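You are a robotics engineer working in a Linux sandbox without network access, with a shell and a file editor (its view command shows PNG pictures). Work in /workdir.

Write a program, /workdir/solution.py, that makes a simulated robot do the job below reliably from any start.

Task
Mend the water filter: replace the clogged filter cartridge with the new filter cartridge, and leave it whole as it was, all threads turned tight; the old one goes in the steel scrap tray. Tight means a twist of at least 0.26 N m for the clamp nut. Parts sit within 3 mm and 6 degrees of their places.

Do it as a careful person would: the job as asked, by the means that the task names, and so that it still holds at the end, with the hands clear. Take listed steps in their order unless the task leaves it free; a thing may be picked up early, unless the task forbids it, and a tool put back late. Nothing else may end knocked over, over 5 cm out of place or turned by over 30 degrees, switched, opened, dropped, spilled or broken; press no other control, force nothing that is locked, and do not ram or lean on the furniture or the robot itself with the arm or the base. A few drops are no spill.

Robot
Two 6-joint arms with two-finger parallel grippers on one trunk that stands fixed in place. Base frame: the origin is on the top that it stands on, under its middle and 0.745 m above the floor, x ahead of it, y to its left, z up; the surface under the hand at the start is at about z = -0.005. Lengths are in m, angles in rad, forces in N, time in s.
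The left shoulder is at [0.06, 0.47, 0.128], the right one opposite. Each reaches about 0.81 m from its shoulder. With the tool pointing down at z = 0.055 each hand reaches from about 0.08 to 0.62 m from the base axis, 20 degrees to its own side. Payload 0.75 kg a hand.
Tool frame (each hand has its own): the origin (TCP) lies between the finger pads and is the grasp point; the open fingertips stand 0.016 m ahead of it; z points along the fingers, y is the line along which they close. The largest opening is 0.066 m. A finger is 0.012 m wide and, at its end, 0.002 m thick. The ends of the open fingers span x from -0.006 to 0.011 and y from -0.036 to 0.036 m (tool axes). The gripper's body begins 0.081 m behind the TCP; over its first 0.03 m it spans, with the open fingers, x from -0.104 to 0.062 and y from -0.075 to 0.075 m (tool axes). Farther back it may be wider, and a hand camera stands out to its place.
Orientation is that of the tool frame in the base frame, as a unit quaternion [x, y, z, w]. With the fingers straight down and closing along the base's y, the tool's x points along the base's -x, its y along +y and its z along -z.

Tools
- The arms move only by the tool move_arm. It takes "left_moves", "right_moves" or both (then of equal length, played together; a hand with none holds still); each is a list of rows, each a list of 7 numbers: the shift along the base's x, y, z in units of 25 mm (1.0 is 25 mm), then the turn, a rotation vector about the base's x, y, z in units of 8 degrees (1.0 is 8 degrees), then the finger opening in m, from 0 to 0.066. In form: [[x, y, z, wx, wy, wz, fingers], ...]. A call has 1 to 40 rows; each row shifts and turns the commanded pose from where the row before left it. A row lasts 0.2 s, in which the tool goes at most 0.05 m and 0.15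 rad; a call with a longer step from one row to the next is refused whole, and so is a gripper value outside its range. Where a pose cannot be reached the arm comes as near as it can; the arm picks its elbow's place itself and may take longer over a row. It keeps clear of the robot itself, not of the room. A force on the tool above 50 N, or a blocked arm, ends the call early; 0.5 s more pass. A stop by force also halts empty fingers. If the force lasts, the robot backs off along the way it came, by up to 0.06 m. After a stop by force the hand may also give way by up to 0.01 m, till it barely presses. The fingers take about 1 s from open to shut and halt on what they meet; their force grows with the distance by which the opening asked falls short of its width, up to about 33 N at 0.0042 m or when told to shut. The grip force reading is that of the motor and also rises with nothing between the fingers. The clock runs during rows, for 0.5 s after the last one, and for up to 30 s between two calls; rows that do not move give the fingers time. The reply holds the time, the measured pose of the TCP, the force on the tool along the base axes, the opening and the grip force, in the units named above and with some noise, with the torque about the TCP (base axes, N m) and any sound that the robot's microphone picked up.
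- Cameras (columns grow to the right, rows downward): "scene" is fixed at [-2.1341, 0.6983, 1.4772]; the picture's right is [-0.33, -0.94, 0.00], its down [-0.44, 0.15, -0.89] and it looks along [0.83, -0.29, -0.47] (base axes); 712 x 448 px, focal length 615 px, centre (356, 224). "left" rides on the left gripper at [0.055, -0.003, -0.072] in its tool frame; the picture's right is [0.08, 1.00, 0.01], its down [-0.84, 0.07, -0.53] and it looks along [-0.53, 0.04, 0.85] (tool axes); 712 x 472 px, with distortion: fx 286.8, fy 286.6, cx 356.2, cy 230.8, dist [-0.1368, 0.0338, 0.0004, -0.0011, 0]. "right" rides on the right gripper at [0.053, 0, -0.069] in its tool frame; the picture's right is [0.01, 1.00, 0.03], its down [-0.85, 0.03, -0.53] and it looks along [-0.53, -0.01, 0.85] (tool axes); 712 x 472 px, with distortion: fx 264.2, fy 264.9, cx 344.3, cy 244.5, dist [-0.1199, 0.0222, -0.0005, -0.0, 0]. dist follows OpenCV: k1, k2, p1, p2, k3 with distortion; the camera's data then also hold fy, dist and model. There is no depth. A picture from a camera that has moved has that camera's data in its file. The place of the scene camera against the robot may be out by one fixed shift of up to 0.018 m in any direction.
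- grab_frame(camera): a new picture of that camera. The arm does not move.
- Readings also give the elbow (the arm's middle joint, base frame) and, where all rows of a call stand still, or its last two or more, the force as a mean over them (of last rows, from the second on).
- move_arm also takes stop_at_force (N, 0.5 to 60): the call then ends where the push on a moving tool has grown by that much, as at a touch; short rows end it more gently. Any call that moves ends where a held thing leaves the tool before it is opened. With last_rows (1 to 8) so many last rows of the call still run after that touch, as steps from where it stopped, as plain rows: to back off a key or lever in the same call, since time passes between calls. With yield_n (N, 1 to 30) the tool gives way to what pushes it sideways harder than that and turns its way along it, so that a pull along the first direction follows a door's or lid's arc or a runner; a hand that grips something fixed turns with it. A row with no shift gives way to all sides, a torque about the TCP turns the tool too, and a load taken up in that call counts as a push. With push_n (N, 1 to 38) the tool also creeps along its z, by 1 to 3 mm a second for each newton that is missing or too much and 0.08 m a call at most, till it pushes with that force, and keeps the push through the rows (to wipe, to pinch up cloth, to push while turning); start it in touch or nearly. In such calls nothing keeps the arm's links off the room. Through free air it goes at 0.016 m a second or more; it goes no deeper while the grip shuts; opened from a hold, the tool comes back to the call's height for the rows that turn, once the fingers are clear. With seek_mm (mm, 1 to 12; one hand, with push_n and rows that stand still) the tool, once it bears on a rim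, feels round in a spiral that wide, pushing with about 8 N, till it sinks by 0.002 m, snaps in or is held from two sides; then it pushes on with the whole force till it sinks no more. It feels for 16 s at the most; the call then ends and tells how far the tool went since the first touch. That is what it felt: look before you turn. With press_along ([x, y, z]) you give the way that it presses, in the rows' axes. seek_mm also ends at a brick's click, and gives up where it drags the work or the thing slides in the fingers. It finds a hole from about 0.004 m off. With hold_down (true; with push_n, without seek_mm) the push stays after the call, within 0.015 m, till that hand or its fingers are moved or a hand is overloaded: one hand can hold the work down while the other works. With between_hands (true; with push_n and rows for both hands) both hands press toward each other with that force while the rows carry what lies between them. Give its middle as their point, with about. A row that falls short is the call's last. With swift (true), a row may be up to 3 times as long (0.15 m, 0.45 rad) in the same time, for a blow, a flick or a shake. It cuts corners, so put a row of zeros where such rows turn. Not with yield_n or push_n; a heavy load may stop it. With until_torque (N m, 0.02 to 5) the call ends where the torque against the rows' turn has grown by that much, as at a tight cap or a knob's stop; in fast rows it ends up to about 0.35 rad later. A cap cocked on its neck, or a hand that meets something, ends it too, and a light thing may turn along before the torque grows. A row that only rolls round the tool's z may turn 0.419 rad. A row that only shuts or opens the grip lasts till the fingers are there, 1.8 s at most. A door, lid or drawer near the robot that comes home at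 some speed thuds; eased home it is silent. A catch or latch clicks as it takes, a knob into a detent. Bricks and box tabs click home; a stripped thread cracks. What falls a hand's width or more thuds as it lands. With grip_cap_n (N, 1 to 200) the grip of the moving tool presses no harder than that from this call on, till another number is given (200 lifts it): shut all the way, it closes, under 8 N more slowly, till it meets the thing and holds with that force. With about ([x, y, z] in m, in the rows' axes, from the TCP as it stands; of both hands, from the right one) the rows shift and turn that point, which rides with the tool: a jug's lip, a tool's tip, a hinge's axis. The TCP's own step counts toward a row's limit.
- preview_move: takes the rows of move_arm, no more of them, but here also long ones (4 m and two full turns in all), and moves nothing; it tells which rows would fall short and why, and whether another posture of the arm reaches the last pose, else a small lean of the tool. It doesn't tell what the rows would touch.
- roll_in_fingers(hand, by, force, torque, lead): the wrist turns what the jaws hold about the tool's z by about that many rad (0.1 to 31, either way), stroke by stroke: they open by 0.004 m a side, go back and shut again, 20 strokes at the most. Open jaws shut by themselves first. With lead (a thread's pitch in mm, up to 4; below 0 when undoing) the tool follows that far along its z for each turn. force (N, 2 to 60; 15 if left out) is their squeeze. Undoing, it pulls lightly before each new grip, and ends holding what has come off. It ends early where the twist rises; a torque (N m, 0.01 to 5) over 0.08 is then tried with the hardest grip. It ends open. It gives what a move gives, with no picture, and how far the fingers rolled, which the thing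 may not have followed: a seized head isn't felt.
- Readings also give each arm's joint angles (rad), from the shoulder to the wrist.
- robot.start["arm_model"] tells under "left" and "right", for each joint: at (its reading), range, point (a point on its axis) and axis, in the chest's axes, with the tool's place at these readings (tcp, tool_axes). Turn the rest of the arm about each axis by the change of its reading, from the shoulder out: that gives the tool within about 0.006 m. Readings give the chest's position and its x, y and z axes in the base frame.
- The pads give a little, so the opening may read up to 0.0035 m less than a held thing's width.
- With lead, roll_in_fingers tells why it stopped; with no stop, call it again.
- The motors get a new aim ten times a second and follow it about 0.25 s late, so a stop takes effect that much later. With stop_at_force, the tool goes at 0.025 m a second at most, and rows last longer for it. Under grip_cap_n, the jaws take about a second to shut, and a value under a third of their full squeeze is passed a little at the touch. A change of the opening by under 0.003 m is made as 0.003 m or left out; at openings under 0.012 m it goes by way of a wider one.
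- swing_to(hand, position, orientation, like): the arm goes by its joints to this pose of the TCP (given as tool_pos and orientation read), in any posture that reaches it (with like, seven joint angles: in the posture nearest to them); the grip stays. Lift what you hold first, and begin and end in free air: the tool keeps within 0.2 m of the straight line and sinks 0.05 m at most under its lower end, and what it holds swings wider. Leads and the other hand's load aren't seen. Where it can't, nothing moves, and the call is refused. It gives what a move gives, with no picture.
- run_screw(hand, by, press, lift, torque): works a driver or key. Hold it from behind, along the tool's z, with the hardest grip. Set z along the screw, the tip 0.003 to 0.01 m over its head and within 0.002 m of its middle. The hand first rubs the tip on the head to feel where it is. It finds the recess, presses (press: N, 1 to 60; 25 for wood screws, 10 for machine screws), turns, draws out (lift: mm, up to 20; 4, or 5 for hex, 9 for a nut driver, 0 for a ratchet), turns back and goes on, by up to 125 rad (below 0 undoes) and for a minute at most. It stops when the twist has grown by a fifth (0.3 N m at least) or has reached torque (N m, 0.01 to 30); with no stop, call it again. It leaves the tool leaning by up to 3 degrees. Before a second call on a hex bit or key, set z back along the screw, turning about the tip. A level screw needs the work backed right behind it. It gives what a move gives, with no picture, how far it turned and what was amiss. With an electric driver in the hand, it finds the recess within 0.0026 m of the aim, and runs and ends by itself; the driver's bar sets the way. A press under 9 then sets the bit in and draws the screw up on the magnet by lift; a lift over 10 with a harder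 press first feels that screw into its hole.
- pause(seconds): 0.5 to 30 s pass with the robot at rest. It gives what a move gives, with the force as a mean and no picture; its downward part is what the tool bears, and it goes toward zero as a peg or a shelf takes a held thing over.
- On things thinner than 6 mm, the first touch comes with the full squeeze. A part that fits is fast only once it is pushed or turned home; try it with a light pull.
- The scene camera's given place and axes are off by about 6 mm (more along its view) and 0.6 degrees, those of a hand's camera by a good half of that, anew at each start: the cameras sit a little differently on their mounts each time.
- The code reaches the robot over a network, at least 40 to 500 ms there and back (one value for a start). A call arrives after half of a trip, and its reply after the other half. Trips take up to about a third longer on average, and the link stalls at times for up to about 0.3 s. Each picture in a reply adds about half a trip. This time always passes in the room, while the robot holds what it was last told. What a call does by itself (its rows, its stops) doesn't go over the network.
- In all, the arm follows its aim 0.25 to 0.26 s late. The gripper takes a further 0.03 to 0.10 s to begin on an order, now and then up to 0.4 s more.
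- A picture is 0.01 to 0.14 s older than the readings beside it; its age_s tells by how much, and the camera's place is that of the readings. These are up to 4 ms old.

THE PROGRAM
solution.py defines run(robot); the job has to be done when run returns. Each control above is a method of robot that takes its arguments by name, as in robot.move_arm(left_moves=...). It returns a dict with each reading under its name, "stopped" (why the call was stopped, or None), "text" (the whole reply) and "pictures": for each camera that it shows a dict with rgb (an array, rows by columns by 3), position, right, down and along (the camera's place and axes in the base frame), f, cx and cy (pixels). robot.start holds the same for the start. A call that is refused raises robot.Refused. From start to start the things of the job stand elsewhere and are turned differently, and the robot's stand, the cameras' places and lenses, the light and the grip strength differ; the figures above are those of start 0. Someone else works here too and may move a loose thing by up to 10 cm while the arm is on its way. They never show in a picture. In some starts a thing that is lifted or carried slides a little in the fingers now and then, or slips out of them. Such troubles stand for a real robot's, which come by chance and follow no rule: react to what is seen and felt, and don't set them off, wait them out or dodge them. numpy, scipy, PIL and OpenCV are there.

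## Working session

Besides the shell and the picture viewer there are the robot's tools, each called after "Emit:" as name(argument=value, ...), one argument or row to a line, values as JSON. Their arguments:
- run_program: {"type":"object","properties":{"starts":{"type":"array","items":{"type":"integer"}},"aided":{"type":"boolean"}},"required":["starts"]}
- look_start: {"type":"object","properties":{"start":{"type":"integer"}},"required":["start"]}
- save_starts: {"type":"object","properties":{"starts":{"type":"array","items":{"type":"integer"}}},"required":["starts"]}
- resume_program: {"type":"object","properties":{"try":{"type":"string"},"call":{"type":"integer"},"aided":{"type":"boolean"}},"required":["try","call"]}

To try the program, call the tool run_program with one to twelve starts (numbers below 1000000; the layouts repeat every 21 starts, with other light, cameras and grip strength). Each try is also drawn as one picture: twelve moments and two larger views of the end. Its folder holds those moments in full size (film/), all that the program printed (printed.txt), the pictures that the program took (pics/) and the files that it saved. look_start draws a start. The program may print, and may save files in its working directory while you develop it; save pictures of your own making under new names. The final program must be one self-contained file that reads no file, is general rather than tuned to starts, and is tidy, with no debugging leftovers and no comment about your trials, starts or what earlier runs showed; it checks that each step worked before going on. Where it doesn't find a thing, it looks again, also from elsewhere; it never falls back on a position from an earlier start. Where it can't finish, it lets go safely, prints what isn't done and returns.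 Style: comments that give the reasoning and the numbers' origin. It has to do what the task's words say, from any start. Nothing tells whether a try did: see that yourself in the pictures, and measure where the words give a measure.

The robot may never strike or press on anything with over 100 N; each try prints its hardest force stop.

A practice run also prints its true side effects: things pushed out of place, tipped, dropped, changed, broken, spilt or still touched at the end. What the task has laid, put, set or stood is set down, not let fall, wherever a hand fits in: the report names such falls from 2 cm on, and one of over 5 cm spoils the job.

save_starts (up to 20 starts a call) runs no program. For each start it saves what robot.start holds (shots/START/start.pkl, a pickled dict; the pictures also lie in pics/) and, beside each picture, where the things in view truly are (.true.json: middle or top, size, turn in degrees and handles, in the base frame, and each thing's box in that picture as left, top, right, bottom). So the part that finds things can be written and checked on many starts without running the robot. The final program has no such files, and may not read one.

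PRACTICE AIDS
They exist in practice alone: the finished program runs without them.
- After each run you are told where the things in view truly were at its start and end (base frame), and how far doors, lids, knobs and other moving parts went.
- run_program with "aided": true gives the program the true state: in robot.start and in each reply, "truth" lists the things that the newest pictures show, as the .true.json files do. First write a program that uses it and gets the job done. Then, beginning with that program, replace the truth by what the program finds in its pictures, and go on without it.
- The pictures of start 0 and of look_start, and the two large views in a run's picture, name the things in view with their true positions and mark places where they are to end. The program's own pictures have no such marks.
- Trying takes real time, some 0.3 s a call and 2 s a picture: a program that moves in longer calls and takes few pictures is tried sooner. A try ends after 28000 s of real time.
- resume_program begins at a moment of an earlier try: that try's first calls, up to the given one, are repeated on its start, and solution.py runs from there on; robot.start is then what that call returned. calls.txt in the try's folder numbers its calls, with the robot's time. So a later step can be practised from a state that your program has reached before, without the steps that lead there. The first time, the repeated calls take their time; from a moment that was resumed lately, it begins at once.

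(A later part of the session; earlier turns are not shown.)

Emit:
run_program(
  starts=[2,3,4,5,8,19],
  aided=true,
)

```text
start 2: the program ran to its end; ended at 66 s after 34 calls; force stops 0; side effects: none; picture: runs/005_start2/film.png
truly, at the start (base frame, m): filter cartridge middle [0.163, -0.042, 0.024], turned -36.0 degrees; baffle disc middle [0.15, 0.182, 0.104], turned -83.0 degrees; filter bowl middle [0.15, 0.182, 0.08], turned -83.0 degrees; sealing collar middle [0.15, 0.182, 0.124], turned -83.0 degrees; clamp nut middle [0.15, 0.182, 0.143], turned -113.0 degrees; clogged filter cartridge middle [0.15, 0.182, 0.069], turned -83.0 degrees; steel scrap tray top [0.275, -0.313, 0.001], turned -68.0 degrees; rose wax refill middle [0.296, 0.297, 0.05], turned -131.0 degrees; steel scrap tray middle [0.275, -0.313, 0.011], turned -68.0 degrees
truly, at the end (base frame, m): filter cartridge middle [0.163, -0.042, 0.024], turned -36.0 degrees; baffle disc middle [0.15, 0.182, 0.104], turned -83.0 degrees; filter bowl middle [0.15, 0.182, 0.08], turned -83.0 degrees; sealing collar middle [0.15, 0.182, 0.124], turned -83.0 degrees; clamp nut middle [0.15, 0.182, 0.143], turned -113.0 degrees; clogged filter cartridge middle [0.15, 0.182, 0.069], turned -83.0 degrees; steel scrap tray top [0.275, -0.313, 0.001], turned -68.0 degrees; rose wax refill middle [0.296, 0.297, 0.05], turned -131.0 degrees; steel scrap tray middle [0.275, -0.313, 0.011], turned -68.0 degrees; leaflet middle [0.468, -0.423, 0.122], turned -86.0 degrees

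start 3: the program ran to its end; ended at 60 s after 34 calls; force stops 0; side effects: none; picture: runs/005_start3/film.png
truly, at the start (base frame, m): filter cartridge middle [0.087, 0.089, 0.018], turned 171.0 degrees; baffle disc middle [0.172, 0.167, 0.1], turned -95.0 degrees; filter bowl middle [0.172, 0.167, 0.075], turned -95.0 degrees; clamp nut middle [0.172, 0.167, 0.139], turned 38.0 degrees; clogged filter cartridge middle [0.172, 0.167, 0.064], turned -95.0 degrees; steel scrap tray top [0.024, -0.263, -0.005], turned -77.0 degrees; leaflet middle [0.381, -0.394, 0.133], turned -90.0 degrees; lotion bottle middle [0.141, -0.673, 0.081], turned -44.0 degrees
truly, at the end (base frame, m): filter cartridge middle [0.087, 0.089, 0.018], turned 171.0 degrees; baffle disc middle [0.172, 0.167, 0.1], turned -95.0 degrees; filter bowl middle [0.172, 0.167, 0.075], turned -95.0 degrees; sealing collar middle [0.172, 0.167, 0.12], turned -95.0 degrees; clamp nut middle [0.172, 0.167, 0.139], turned 38.0 degrees; clogged filter cartridge middle [0.172, 0.167, 0.064], turned -95.0 degrees; steel scrap tray top [0.024, -0.263, -0.005], turned -77.0 degrees; leaflet middle [0.381, -0.394, 0.133], turned -90.0 degrees; steel scrap tray middle [0.024, -0.263, 0.006], turned -77.0 degrees

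start 4: the program ran to its end; ended at 49 s after 34 calls; force stops 0; side effects: none; picture: runs/005_start4/film.png
truly, at the start (base frame, m): filter cartridge middle [0.061, -0.086, 0.027], turned 165.0 degrees; baffle disc middle [0.105, 0.233, 0.112], turned -88.0 degrees; filter bowl middle [0.105, 0.233, 0.087], turned -88.0 degrees; clamp nut middle [0.105, 0.233, 0.151], turned -88.0 degrees; clogged filter cartridge middle [0.105, 0.233, 0.075], turned -88.0 degrees; steel scrap tray top [0.137, -0.274, 0.003], turned -86.0 degrees; leaflet middle [0.372, -0.361, 0.141], turned -85.0 degrees; steel scrap tray middle [0.137, -0.274, 0.014], turned -86.0 degrees
truly, at the end (base frame, m): filter cartridge middle [0.061, -0.086, 0.027], turned 165.0 degrees; baffle disc middle [0.105, 0.233, 0.112], turned -88.0 degrees; filter bowl middle [0.105, 0.233, 0.087], turned -88.0 degrees; sealing collar middle [0.105, 0.233, 0.134], turned -88.0 degrees; clamp nut middle [0.105, 0.233, 0.151], turned -88.0 degrees; clogged filter cartridge middle [0.105, 0.233, 0.075], turned -88.0 degrees; steel scrap tray top [0.137, -0.274, 0.003], turned -86.0 degrees; leaflet middle [0.372, -0.361, 0.141], turned -85.0 degrees; steel scrap tray middle [0.137, -0.274, 0.014], turned -86.0 degrees

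start 5: the program ran to its end; ended at 56 s after 34 calls; force stops 0; side effects: none; picture: runs/005_start5/film.png
truly, at the start (base frame, m): filter cartridge middle [0.321, -0.048, 0.024], turned -39.0 degrees; baffle disc middle [0.171, 0.075, 0.102], turned -88.0 degrees; filter bowl middle [0.171, 0.075, 0.078], turned -88.0 degrees; sealing collar middle [0.171, 0.075, 0.121], turned -88.0 degrees; clamp nut middle [0.171, 0.075, 0.137], turned -88.0 degrees; clogged filter cartridge middle [0.171, 0.075, 0.068], turned -88.0 degrees; steel scrap tray top [0.114, -0.178, 0.002], turned -56.0 degrees; steel scrap tray middle [0.114, -0.178, 0.014], turned -56.0 degrees
truly, at the end (base frame, m): filter cartridge middle [0.321, -0.048, 0.024], turned -39.0 degrees; baffle disc middle [0.171, 0.075, 0.102], turned -88.0 degrees; filter bowl middle [0.171, 0.075, 0.078], turned -88.0 degrees; sealing collar middle [0.171, 0.075, 0.121], turned -88.0 degrees; clamp nut middle [0.171, 0.075, 0.137], turned -88.0 degrees; clogged filter cartridge middle [0.171, 0.075, 0.068], turned -88.0 degrees; steel scrap tray top [0.114, -0.178, 0.002], turned -56.0 degrees; steel scrap tray middle [0.114, -0.178, 0.014], turned -56.0 degrees; leaflet middle [0.511, -0.475, 0.135], turned -81.0 degrees

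start 8: the program ran to its end; ended at 51 s after 34 calls; force stops 0; side effects: none; picture: runs/005_start8/film.png
truly, at the start (base frame, m): filter cartridge middle [0.182, -0.064, 0.025], turned 60.0 degrees; baffle disc middle [0.122, 0.112, 0.103], turned -83.0 degrees; filter bowl middle [0.122, 0.112, 0.079], turned -83.0 degrees; sealing collar middle [0.122, 0.112, 0.122], turned -83.0 degrees; clamp nut middle [0.122, 0.112, 0.139], turned 26.0 degrees; clogged filter cartridge middle [0.122, 0.112, 0.069], turned -83.0 degrees; steel scrap tray top [0.054, -0.173, 0.002], turned -72.0 degrees; polish remover pump middle [0.244, -0.214, 0.073], turned 139.0 degrees; steel scrap tray middle [0.054, -0.173, 0.014], turned -72.0 degrees; leaflet middle [0.442, -0.362, 0.136], turned -103.0 degrees
truly, at the end (base frame, m): filter cartridge middle [0.182, -0.064, 0.025], turned 60.0 degrees; baffle disc middle [0.122, 0.112, 0.103], turned -83.0 degrees; filter bowl middle [0.122, 0.112, 0.079], turned -83.0 degrees; sealing collar middle [0.122, 0.112, 0.122], turned -83.0 degrees; clamp nut middle [0.122, 0.112, 0.139], turned 26.0 degrees; clogged filter cartridge middle [0.122, 0.112, 0.069], turned -83.0 degrees; steel scrap tray top [0.054, -0.173, 0.002], turned -72.0 degrees; polish remover pump middle [0.244, -0.214, 0.073], turned 139.0 degrees; leaflet middle [0.442, -0.362, 0.136], turned -103.0 degrees; steel scrap tray middle [0.054, -0.173, 0.014], turned -72.0 degrees

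start 19: the program ran to its end; ended at 60 s after 34 calls; force stops 0; side effects: none; picture: runs/005_start19/film.png
truly, at the start (base frame, m): filter cartridge middle [0.332, -0.105, 0.021], turned 56.0 degrees; baffle disc middle [0.201, 0.137, 0.109], turned -89.0 degrees; filter bowl middle [0.201, 0.137, 0.083], turned -89.0 degrees; sealing collar middle [0.201, 0.137, 0.131], turned -89.0 degrees; clamp nut middle [0.201, 0.137, 0.149], turned -89.0 degrees; clogged filter cartridge middle [0.201, 0.137, 0.071], turned -89.0 degrees; steel scrap tray top [0.064, -0.257, -0.004], turned -86.0 degrees; steel scrap tray middle [0.064, -0.257, 0.007], turned -86.0 degrees
truly, at the end (base frame, m): filter cartridge middle [0.332, -0.105, 0.021], turned 56.0 degrees; baffle disc middle [0.201, 0.137, 0.109], turned -89.0 degrees; filter bowl middle [0.201, 0.137, 0.083], turned -89.0 degrees; sealing collar middle [0.201, 0.137, 0.131], turned -89.0 degrees; clamp nut middle [0.201, 0.137, 0.149], turned -89.0 degrees; clogged filter cartridge middle [0.201, 0.137, 0.071], turned -89.0 degrees; steel scrap tray top [0.064, -0.257, -0.004], turned -86.0 degrees; steel scrap tray middle [0.064, -0.257, 0.007], turned -86.0 degrees; polish remover pump middle [0.265, -0.629, 0.066], turned 39.0 degrees
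```

```bash
cd /workdir; cat runs/005*/log.txt | sed 's/np.float64//g' | tr -s ' ' | cut -c1-260
```

```text
[13 22s v5] mount right [ 0.5 -0.5 1. ] [-0.47 -0.21 0.27] [0.98 0.96 0.98 0.99 0.98 0.98]
[25 42s v11] mount left [-2.3 -0.7 4.1] [0.03 0.23 0.44] [1. 0.98 0.99 1. 0.98 0.96]
[25 42s v11] housing guess [0.1961 0.0648 0.046 1.6016 1. ] 0.4755700325732899
[25 42s v11] housing guess [ 0.1936 0.1447 0.046 -1.54 1. ] 0.7515723270440252
[25 42s v11] match [(0.73), (0.87), (0.87), (0.92), (0.93), (0.87), 0, 0, (0.88), (0.91), 0, (0.88)]
[25 42s v11] cal left [ 0.19 0.62 -0.56 -0.99 -0.97 -0.05 -0.06 -0.25 0.01 -0.06] [-1.8 -0.5 4.1] [ 0.14 -0.1 0.46]
[25 42s v11] cal right [-0.42 -0.18 -0.39 -0.07 -0.15 -0.98 0.04 -0.06 0.01 -0.01] [ 0.3 -0.2 1. ] [-0.25 -0.04 0.28]
[25 42s v11] housing [ 0.2069 0.1382 0.0417 -1.5462 1.0782] [0.85 0.9 0.86 0.92 0.92 0.85 0.84 0.87 0.86 1. 0.98 0.99 0.98 0.97 0.98]
[34 59s v14] match [(0.87), (0.87), (0.87), (0.92), (0.93), (0.87), (0.89), (0.91), (0.89), (0.85), (0.83), (0.86)]
[34 59s v14] cal left [ 0.17 0.44 0.07 -0.98 -1.51 -0.04 0.12 -0.18 0.05 -0.08] [-1.8 -0.5 4.1] [ 0.14 -0.1 0.46]
[34 59s v14] cal right [-0.45 -0.21 0.06 -0.07 -0.49 -1.01 0.16 -0. 0.01 -0.01] [ 0.3 -0.2 1. ] [-0.25 -0.06 0.27]
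[34 59s v14] housing [ 0.2071 0.138 0.0388 -1.546 1.0789] [0.85 0.86 0.87 0.92 0.91 0.85 0.84 0.87 0.86 0.87 0.81 0.81 1. 0.98 0.99 0.98 0.99 0.98]
[34 59s v14] filter bowl [0.201, 0.137, 0.083] tilt 0 yaw -89.0 [[-0.008, 0.051], [0.101, 0.118], [0.041, 0.124], [0.124, 0.138], [0.138, 0.16], [0.041, 0.101], [-0.008, 0.023], [-0.008, 0.141]]
[34 59s v14] cpu 6.905450289
[13 24s v5] mount right [ 0.5 -0.1 2.6] [-0.11 -0.22 0.09] [0.99 1. 0.98 0.99 0.98 0.98]
[25 46s v11] mount left [-2.4 0.6 -8.7] [-0.07 0.47 0.15] [1. 1. 1. 1. 1. 1.]
[25 46s v11] housing guess [0.168 0.107 0.046 1.5708 1. ] 0.5370370370370371
[25 46s v11] housing guess [ 0.168 0.187 0.046 -1.5708 1. ] 0.5338645418326693
[25 46s v11] housing guess [0.1579 0.0893 0.046 1.6491 1. ] 0.375968992248062
[25 46s v11] housing guess [ 0.1517 0.169 0.046 -1.4925 1. ] 0.89272030651341
[25 46s v11] match [(0.9), (0.9), (0.92), (0.68), (0.96), (0.88), 0, 0, (0.67), 0, 0, (0.83)]
[25 46s v11] cal left [-2.43 -0.62 0.75 1.49 1.27 2.17 0.7 0.11 0.03 -0.01] [-1.8 0.8 -8.8] [0.1 0.17 0.19]
[25 46s v11] cal right [-0.5 1.02 0.9 -2.56 -2.06 0.82 -0.31 0.13 -0. -0.01] [0.2 0. 2.6] [-0.02 -0.07 0.1 ]
[25 46s v11] housing [ 0.1524 0.1837 0.04 -1.42 0.985 ] [0.79 0.9 0.9 0.91 0.95 0.84 0.58 0.77 1. 1. 1. 0.99 1. 0.99]
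[34 65s v14] match [(0.9), (0.89), (0.92), 0, (0.95), (0.87), (0.75), (0.82), (0.88), (0.89), (0.87)]
[34 65s v14] cal left [-1.14 -0.5 0.14 1.47 1.76 2.13 0.73 -0.11 0.22 -0.12] [-1.8 0.7 -8.9] [0.04 0.18 0.17]
[34 65s v14] cal right [ 0.64 0.07 0.18 -2.63 0.19 2.49 -0.67 0.04 -0. -0.01] [0.1 0. 2.6] [-0. 0.01 0.1 ]
[34 65s v14] housing [ 0.1465 0.1815 0.0434 -1.4441 0.9822] [0.73 0.89 0.9 0.95 0.82 0.85 0.84 0.85 0.79 0.81 1. 1. 1. 0.99 0.98]
[34 65s v14] filter bowl [0.15, 0.182, 0.08] tilt 0 yaw -83.0 [[-0.003, 0.051], [0.096, 0.112], [0.042, 0.118], [0.118, 0.131], [0.133, 0.153], [0.042, 0.096], [-0.003, 0.104], [-0.003, 0.026], [-0.003, 0.248]]
[34 65s v14] cpu 6.347083722
[13 22s v5] mount right [0.5 0.1 3.6] [0.01 0.05 0.4 ] [1. 1. 1. 0.98 0.98 0.97]
[25 41s v11] mount left [-0.7 -1.3 -3.6] [ 0.06 0.22 -0.27] [1. 0.95 1. 1. 1. 0.98]
[25 41s v11] housing guess [0.2 0.102 0.046 1.5708 1. ] 0.34309623430962344
[25 41s v11] housing guess [ 0.2 0.182 0.046 -1.5708 1. ] 0.5404255319148936
[25 41s v11] housing guess [0.1792 0.0944 0.046 1.5051 1. ] 0.49514563106796117
[25 41s v11] housing guess [ 0.1844 0.1743 0.046 -1.6365 1. ] 0.8382352941176471
[25 41s v11] match [(0.91), (0.85), (0.9), 0, (0.94), (0.91), 0, 0, (0.62), 0, 0, (0.91)]
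[25 41s v11] cal left [-1.36 -0.06 0.36 2.27 0.04 -1.88 -0.13 0.13 0. -0.08] [-0. -1.3 -3.6] [ 0.03 -0.16 -0.29]
[25 41s v11] cal right [ 0.49 -0.25 1.61 -2.4 -2.07 -0.67 -0.66 0.24 0. 0.01] [0.3 0.2 3.6] [0.09 0.16 0.41]
[25 41s v11] housing [ 0.1743 0.1652 0.0334 -1.653 1.0004] [0.84 0.84 0.9 0.9 0.89 0.78 0.91 1. 0.96 1. 1. 1. 1. ]
[34 59s v14] match [(0.91), (0.85), (0.9), (0.95), (0.91), (0.8), (0.89), (0.86), (0.79), (0.8)]
[34 59s v14] cal left [-0.8 0.25 -0.56 2.33 0.84 -1.89 -0.6 -0.15 0.18 -0.04] [-0.1 -1.4 -3.6] [-0. -0.17 -0.3 ]
[34 59s v14] cal right [ 0.9 -0.5 0.84 -2.36 -0.93 -0.21 -0.77 0.14 0. 0.01] [0.2 0.2 3.6] [0.11 0.22 0.41]
[34 59s v14] housing [ 0.171 0.1642 0.038 -1.6639 0.9986] [0.83 0.88 0.9 0.91 0.88 0.76 0.91 0.88 0.77 0.8 1. 0.96 1. 1. 0.97]
[34 59s v14] filter bowl [0.172, 0.167, 0.075] tilt 0 yaw -95.0 [[-0.009, 0.046], [0.092, 0.108], [0.037, 0.114], [0.114, 0.127], [0.129, 0.149], [0.037, 0.092], [-0.009, 0.275], [-0.009, 0.021]]
[34 59s v14] cpu 6.733950044999999
[13 18s v5] mount right [-0.9 -2.7 6.2] [-0.18 -0.19 0.04] [0.99 1. 0.98 0.99 0.94 0.98]
[25 34s v11] mount left [-0.3 2.6 -2.4] [-0.11 0.1 -0.13] [1. 1. 1. 0.99 1. 0.92]
[25 34s v11] housing guess [0.1331 0.1732 0.046 1.6074 1. ] 0.5204081632653061
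[25 34s v11] housing guess [ 0.1301 0.2531 0.046 -1.5342 1. ] 0.9263157894736842
[25 34s v11] match [0, (0.93), (0.92), 0, (0.86), (0.86), 0, 0, (0.68), 0, 0, (0.84)]
[25 34s v11] cal left [-0.09 0.15 -0.51 3.05 -1.66 -0.36 -0.23 -0.17 0.01 -0.06] [-0.1 2.6 -2.4] [-0.07 -0.01 -0.14]
[25 34s v11] cal right [ 0.12 -1.58 -0.2 2.47 0.05 2.13 -0.65 -0. 0.01 0. ] [-0.9 -2.6 6.1] [-0.03 -0.17 0.04]
[25 34s v11] housing [ 0.1098 0.2295 0.0484 -1.5564 1.0417] [0.91 0.92 0.9 0.87 0.67 0.88 1. 1. 1. 0.99 1. 0.99]
[34 49s v14] match [(0.92), (0.93), (0.89), (0.87), (0.66), (0.85), (0.88), (0.83), (0.9)]
[34 49s v14] cal left [-0.04 0. -0.19 3.09 -1.93 -0.33 0.01 -0.11 0.02 -0.06] [-0. 2.7 -2.4] [-0.06 -0.02 -0.14]
[34 49s v14] cal right [-0.29 -1.72 0.27 2.8 -0.27 1.84 -0.6 0.05 0.01 0. ] [-0.9 -2.5 6.1] [ 0.09 -0.19 0.03]
[34 49s v14] housing [ 0.1093 0.2292 0.0471 -1.5568 1.0416] [0.9 0.91 0.9 0.87 0.68 0.87 0.91 0.85 0.89 1. 1. 1. 0.99 0.98]
[34 49s v14] filter bowl [0.105, 0.233, 0.087] tilt 0 yaw -88.0 [[-0.002, 0.056], [0.104, 0.121], [0.046, 0.127], [0.127, 0.14], [0.14, 0.161], [0.046, 0.104], [-0.002, 0.283], [-0.002, 0.029]]
[34 49s v14] cpu 5.885451177
[1 2s v-1] > move_arm None {'head pan, tilt': [-0.234, 1.084]}
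[2 5s v-1] > move_arm None {'head pan, tilt': [-0.234, 1.084]}
[4 7s v0] > move_arm None {'head pan, tilt': [-0.234, 1.084]}
[6 10s v1] > move_arm None {'head pan, tilt': [-0.234, 1.084]}
[8 13s v2] > move_arm None {'head pan, tilt': [-0.234, 1.084]}
[10 17s v3] > move_arm None {'head pan, tilt': [-0.234, 1.084]}
[12 21s v4] > move_arm None {'head pan, tilt': [-0.234, 1.084]}
[13 21s v5] mount right [ 2.3 0.9 -0.9] [-0.25 -0.15 0.04] [0.98 1. 0.98 1. 0.97 0.99]
[14 22s v5] > move_arm None {'head pan, tilt': [-0.234, 1.084]}
[16 25s v6] > move_arm None {'head pan, tilt': [-0.234, 1.084]}
[18 28s v7] > move_arm None {'head pan, tilt': [-0.234, 1.084]}
[20 31s v8] > move_arm None {'head pan, tilt': [-0.234, 1.084]}
[22 35s v9] > move_arm None {'head pan, tilt': [-0.234, 1.084]}
[24 38s v10] > move_arm None {'head pan, tilt': [-0.234, 1.084]}
[25 38s v11] mount left [1.3 0.4 1.5] [-0.08 0.26 0.58] [1. 1. 1. 1. 0.99 0.97]
[25 38s v11] housing guess [ 0.14 -0.02 0.046 1.5708 1. ] 0.39338235294117646
[25 38s v11] housing guess [ 0.14 0.06 0.046 -1.5708 1. ] 0.9170305676855895
[25 38s v11] match [0, (0.91), (0.57), (0.6), (0.71), (0.88), 0, (0.36), (0.7), 0, 0, (0.89)]
[25 38s v11] cal left [ 0.69 0.56 0.2 -3.87 1.3 0.18 -0.04 0.01 -0.01 0.01] [1.2 0.5 1.5] [0.02 0.27 0.58]
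[25 38s v11] cal right [-0.71 0.09 0.14 1.52 -0.02 -4.62 -0.25 0.02 0. -0.01] [ 2. 1. -0.9] [-0.16 0.03 0.04]
[25 38s v11] housing [ 0.1704 0.0782 0.0402 -1.5271 0.9442] [0.9 0.83 0.9 0.93 0.89 1. 1. 1. 0.98 1. 0.98]
[26 44s v11] > move_arm None {'head pan, tilt': [-0.234, 1.084]}
[27 47s v11] > move_arm None {'head pan, tilt': [-0.234, 1.084]}
[29 48s v12] > move_arm None {'head pan, tilt': [-0.234, 1.084]}
[30 51s v12] > move_arm None {'head pan, tilt': [-0.234, 1.084]}
[32 53s v13] > move_arm None {'head pan, tilt': [-0.234, 1.084]}
[33 56s v13] > move_arm None {'head pan, tilt': [-0.234, 1.084]}
[34 56s v14] match [(0.92), (0.83), (0.87), (0.92), (0.9), (0.9), (0.91), (0.89)]
[34 56s v14] cal left [ 0.9 0.66 0.43 -3.76 1.25 0.61 -0.31 -0.21 -0.13 -0.07] [1.6 0.5 1.5] [0.08 0.05 0.56]
[34 56s v14] cal right [-0.41 -0.09 0.13 1.46 0.17 -4.35 -0.12 0.02 0. -0.01] [ 1.9 1.1 -1. ] [-0.11 0.07 0.02]
[34 56s v14] housing [ 0.1685 0.0782 0.0393 -1.5254 0.9491] [0.9 0.83 0.88 0.92 0.87 0.89 0.9 0.84 1. 1. 0.97 0.98 0.99]
[34 56s v14] filter bowl [0.171, 0.075, 0.078] tilt 0 yaw -88.0 [[-0.002, 0.05], [0.094, 0.109], [0.042, 0.115], [0.115, 0.127], [0.127, 0.146], [0.042, 0.094], [-0.002, 0.029], [-0.002, 0.272]]
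[34 56s v14] cpu 5.571757561
[13 19s v5] mount right [ 4.8 -2.7 5.3] [-0.01 -0.05 -0.35] [0.99 0.99 1. 0.98 0.98 0.99]
[25 35s v11] mount left [-1.8 1.7 1.2] [ 0.22 0.21 -0.15] [0.98 1. 1. 1. 1. 0.98]
[25 35s v11] housing guess [0.1567 0.0486 0.046 1.6757 1. ] 0.5123456790123457
[25 35s v11] housing guess [ 0.1484 0.1282 0.046 -1.4659 1. ] 0.5298507462686567
[25 35s v11] housing guess [0.1514 0.044 0.046 1.7267 1. ] 0.5243445692883895
[25 35s v11] housing guess [ 0.139 0.123 0.046 -1.4149 1. ] 0.9060150375939849
[25 35s v11] match [(0.85), (0.9), (0.94), (0.88), (0.94), (0.84), 0, (0.89), (0.91), 0, 0, (0.85)]
[25 35s v11] cal left [-0.6 -0.16 -0.34 1.7 0.09 -2.33 0.7 -0. -0.01 0.05] [-1.4 1.8 1.1] [ 0.31 0.04 -0.13]
[25 35s v11] cal right [ 0.34 -0.38 0.21 -1.28 -0.85 -2.94 0.19 0.06 -0.02 -0.03] [ 4.2 -2.6 5.2] [ 0.08 0.32 -0.33]
[25 35s v11] housing [ 0.1242 0.1115 0.044 -1.4508 0.9517] [0.88 0.92 0.94 0.9 0.95 0.88 0.9 0.91 0.89 0.99 1. 1. 1. 0.99 1. ]
[34 51s v14] match [(0.85), (0.91), (0.94), (0.91), (0.94), (0.83), (0.89), (0.91), (0.86), (0.91), (0.91), (0.9)]
[34 51s v14] cal left [-0.64 -0.03 -0.55 1.7 0.24 -2.34 0.55 0. -0.01 0.09] [-1.5 1.8 1.1] [ 0.32 0.05 -0.15]
[34 51s v14] cal right [ 0.3 -0.34 0.15 -1.27 -0.81 -2.91 0.15 0.06 -0.02 -0.03] [ 4.2 -2.6 5.1] [ 0.07 0.35 -0.34]
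[34 51s v14] housing [ 0.1246 0.1115 0.0447 -1.4517 0.9505] [0.88 0.91 0.94 0.9 0.96 0.88 0.89 0.9 0.88 0.88 0.89 0.89 0.99 1. 1. 0.99 1. 0.98]
[34 51s v14] filter bowl [0.122, 0.112, 0.079] tilt 0 yaw -83.0 [[-0.002, 0.051], [0.095, 0.11], [0.042, 0.116], [0.116, 0.128], [0.13, 0.149], [0.042, 0.095], [-0.002, 0.147], [-0.002, 0.274], [-0.002, 0.029]]
[34 51s v14] cpu 7.119522935
```

```bash
cd /workdir && ls && cat build.sh && cat src/10_geom.py src/20_shapes.py
```

```text
V.pkl
V2.pkl
V3.pkl
__pycache__
build.sh
dv.py
exp1.py
fit0.py
fit1.py
fit2.py
fit3.py
fitf.py
lib0.py
mont.py
pics
runs
shots
solution.py
src
start0
summ.py
v
#!/bin/bash
# usage: build.sh [job file(s)]
cd /workdir; cat src/[1-5]*.py ${@:-src/[6-8]*.py} src/90_dev.py > solution.py; python3 -m py_compile solution.py
import collections
import copy
import functools

import cv2
import numpy as np
from scipy import ndimage
from scipy.spatial.transform import Rotation
import pickle, time, traceback  #DEV
np.set_printoptions(suppress=True, precision=4, linewidth=200)  #DEV
DEV = dict(log=[], views=[], truth=None, t=0, calls=0, state={})  #DEV
def log(*a): DEV['log'].append('[%d %.0fs v%d] ' % (DEV['calls'], DEV['t'], len(DEV['views']) - 1) + ' '.join(str(x) for x in a))  #DEV
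def mm(v): return (np.asarray(v) * 1000).round(1)  #DEV

MM = 0.001
DEG = np.pi / 180
inv = np.linalg.inv
norm = np.linalg.norm


class Trouble(Exception):
    """A step did not work and the job cannot go on from here."""


# ----------------------------------------------------------------- geometry

def rotation(vector):
    return cv2.Rodrigues(np.array(vector, float))[0]


def rotation_vector(matrix):
    return Rotation.from_matrix(matrix).as_rotvec()


def frame(position=(0, 0, 0), turn=(0, 0, 0), scale=1.0):
    """A 4x4 frame from a place, a rotation vector and a scale (one, or one per axis)."""
    result = np.eye(4)
    result[:3, :3] = rotation(turn) * scale
    result[:3, 3] = position
    return result


def carry(pose, points):
    return np.asarray(points) @ pose[:3, :3].T + pose[:3, 3]


def gap(to, start):
    """Shift and turn (base axes) that lead from one pose to another."""
    return np.r_[to[:3, 3] - start[:3, 3], rotation_vector(to[:3, :3] @ start[:3, :3].T)]


def stepped(pose, step):
    """The pose after a shift and, if given, a turn about its own origin (base axes)."""
    result = pose.copy()
    result[:3, 3] += step[:3]
    if len(step) > 3:
        result[:3, :3] = rotation(step[3:]) @ pose[:3, :3]
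    return result


def unit(vectors):
    return vectors / (norm(vectors, axis=-1, keepdims=True) + 1e-12)


def wrapped(angle):
    return (angle + np.pi) % (2 * np.pi) - np.pi


def tool_pose(position, yaw, pitch=0.0):
    """Fingers down. The camera looks toward the heading yaw; pitch raises its gaze."""
    return frame(position, (0, 0, yaw)) @ frame(turn=(0, np.pi - pitch, 0))


def heading(pose):
    return np.arctan2(-pose[0, 1], pose[1, 1])


# ------------------------------------------------------------------- shapes

class Drum:
    """An upright cylinder, given in mm. `shows` names its edges that are clear in a picture:
    f and n the far and near half of the top rim, b the near half of the bottom rim, s the sides."""

    def __init__(self, radius, foot, top, shows='fbs', at=(0, 0), solid=True):
        self.radius, self.foot, self.top = radius * MM, foot * MM, top * MM
        self.at, self.shows, self.solid = np.r_[at, 0] * MM, shows, solid
        angles = np.linspace(0, 2 * np.pi, int(16 + 2 * radius), endpoint=False)
        self.out = np.c_[np.cos(angles), np.sin(angles), 0 * angles]

    def rim(self, height):
        return self.at + self.out * self.radius + (0, 0, height)

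    def outline(self, eye):
        """Rows of point and direction of the edges seen from the eye."""
        eye = eye - self.at
        near = self.out @ eye > self.radius
        along = np.cross((0, 0, 1), self.out)
        top = np.where(near, 'n' in self.shows, 'f' in self.shows)
        rows = [np.c_[self.rim(self.top), along][top],
                np.c_[self.rim(self.foot), along][near & ('b' in self.shows)]]
        distance = norm(eye[:2])
        if 's' in self.shows and distance > 1.5 * self.radius:
            heights = np.arange(self.foot + 2 * MM, self.top - MM, 3 * MM)
            for side in (-1, 1):
                angle = np.arctan2(eye[1], eye[0]) + side * np.arccos(self.radius / distance)
                x, y = self.at[:2] + self.radius * np.array([np.cos(angle), np.sin(angle)])
                rows += [[[x, y, z, 0, 0, 1]] for z in heights]
        return np.vstack(rows)

    def hides(self, points, eye, margin):
        """Which points have this drum between them and the eye."""
        ray = eye - points + 1e-9
        ends = (np.array([[self.foot + 0.2 * MM], [self.top - 0.2 * MM]]) - points[:, 2]) / ray[:, 2]
        first, last = np.maximum(ends.min(0), 0), np.minimum(ends.max(0), 1)
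        start, ray = (points - self.at)[:, :2], ray[:, :2]
        nearest = np.clip(-(start * ray).sum(1) / (ray * ray).sum(1), first, last)
        return (last > first) & (norm(start + nearest[:, None] * ray, axis=1) < self.radius + margin)


class Block:
    """A box with rounded edges, given in mm. Its foot lies in shadow and is not used."""
    solid = False

    def __init__(self, low, high, rounding):
        self.rounding = rounding * MM
        self.ends = {-1: np.array(low) * MM + self.rounding, 1: np.array(high) * MM - self.rounding}

    def outline(self, eye):
        rows = []
        for axis, along in enumerate(np.eye(3)):
            i, j = (axis + 1) % 3, (axis + 2) % 3
            steps = np.arange(self.ends[-1][axis] + 2 * MM, self.ends[1][axis] - 2 * MM, 4 * MM)
            for si, sj in ((-1, -1), (-1, 1), (1, -1), (1, 1)):
                corner, out = np.zeros(3), np.zeros(3)
                corner[[i, j]], out[[i, j]] = (self.ends[si][i], self.ends[sj][j]), (si, sj)
                facing = (eye - corner) * out > 0
                if facing[i] != facing[j] and out[2] >= 0:
                    side = unit(np.cross(along, eye - corner))
                    points = corner + side * np.sign(side @ out) * self.rounding + np.outer(steps, along)
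                    rows.append(np.c_[points, np.tile(along, (len(steps), 1))])
        return np.vstack(rows)


class Shape:
    """A rigid thing made of drums and blocks."""

    def __init__(self, *pieces):
        self.pieces = pieces

    def outline(self, eye):
        rows = []
        for piece in self.pieces:
            edges = piece.outline(eye)
            rows.append(edges[~self.hides(edges[:, :3], eye, 0.7 * MM, piece)])
        return np.vstack(rows)

    def hides(self, points, eye, margin, but=None):
        hidden = np.zeros(len(points), bool)
        for piece in self.pieces:
            if piece.solid and piece is not but:
                hidden |= piece.hides(points, eye, margin)
        return hidden

    def raised(self, height):
        """The pieces of this shape, standing that much higher."""
        pieces = [copy.copy(piece) for piece in self.pieces]
        for piece in pieces:
            piece.foot, piece.top = piece.foot + height, piece.top + height
        return pieces


class Fingers:
    """The straight outline edges of both fingers in the tool frame: tip, back and outer front.
    The figures (mm; y counts from the pad) were measured in the hand cameras' pictures."""
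    EDGES = (((0, -0.1, 15.9), (6.8, -0.1, 15.9), 12),
             ((-2.2, 0.1, 14.2), (-21.8, 5.6, -40), 25),
             ((8.55, 2.43, 14.7), (16.6, 19.6, -25), 25))
    HULL = ((-2, 0, 16), (8.5, 0, 16), (8.5, 2, 16), (-29, 8, -60), (17, 20, -25), (17, 4, -25),
            (30, 6, -42), (30, 28, -42), (32, 7, -62), (32, 30, -62))

    def __init__(self, opening):
        self.opening = opening

    def placed(self, points, side):
        return (np.array(points) * MM + (0, self.opening / 2, 0)) * (1, side, 1)

    def outline(self, eye):
        rows = []
        for side in (-1, 1):
            for start, end, count in self.EDGES:
                start, end = self.placed((start, end), side)
                rows.append(np.c_[np.linspace(start, end, count), np.tile(unit(end - start), (count, 1))])
        return np.vstack(rows)


# The filter's shapes at their middle size, measured in hand camera pictures. All of them
# share one scale, which is fitted at each start. The housing's frame lies on its top face,
# on the axis of the tie rod; a part's frame lies in the middle of its foot.
HOUSING_HEIGHT = 46 * MM
HOUSING = Shape(Block((-59.6, -54.6, -46), (139.2, 54.6, 0), 2),
                Drum(17.9, 0, 12.4, 'f', (95.2, -22.2)),      # gauge
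                Drum(7.1, 0, 10, 'fb', (80.7, 31.8)),         # blue and red hose fittings
                Drum(7.1, 0, 10, 'fb', (115.6, 31.8)),
                Drum(4.5, 10, 24, '', (80.7, 31.8)),
                Drum(4.5, 10, 24, '', (115.6, 31.8)),
                Drum(34.5, 0, 8, 'f', solid=False))           # ring round the bowl's foot
CARTRIDGE = Shape(Drum(22, 50, 55, 'fb'), Drum(21.5, 0, 50, ''), Drum(4.5, 55, 55, 'fn', solid=False))
BAFFLE = Shape(Drum(21, 0, 5, 'fb'), Drum(12, 5, 16, 'n'), Drum(4.5, 16, 16, 'fn', solid=False))
BOWL = Shape(Drum(29, 0, 77, 'fs'))
COLLAR = Shape(Drum(14, 0, 13, 'fbs'), Drum(4.5, 13, 13, 'fn', solid=False))
NUT = Shape(Drum(18.4, 7, 20, 'fbs'), Drum(11, 0, 7, 's'), Drum(4.2, 20, 20, 'fn', solid=False))
WHOLE = Shape(*HOUSING.pieces, Drum(29.5, 3, 77, ''), Drum(14, 77, 90), *NUT.raised(91 * MM))
```

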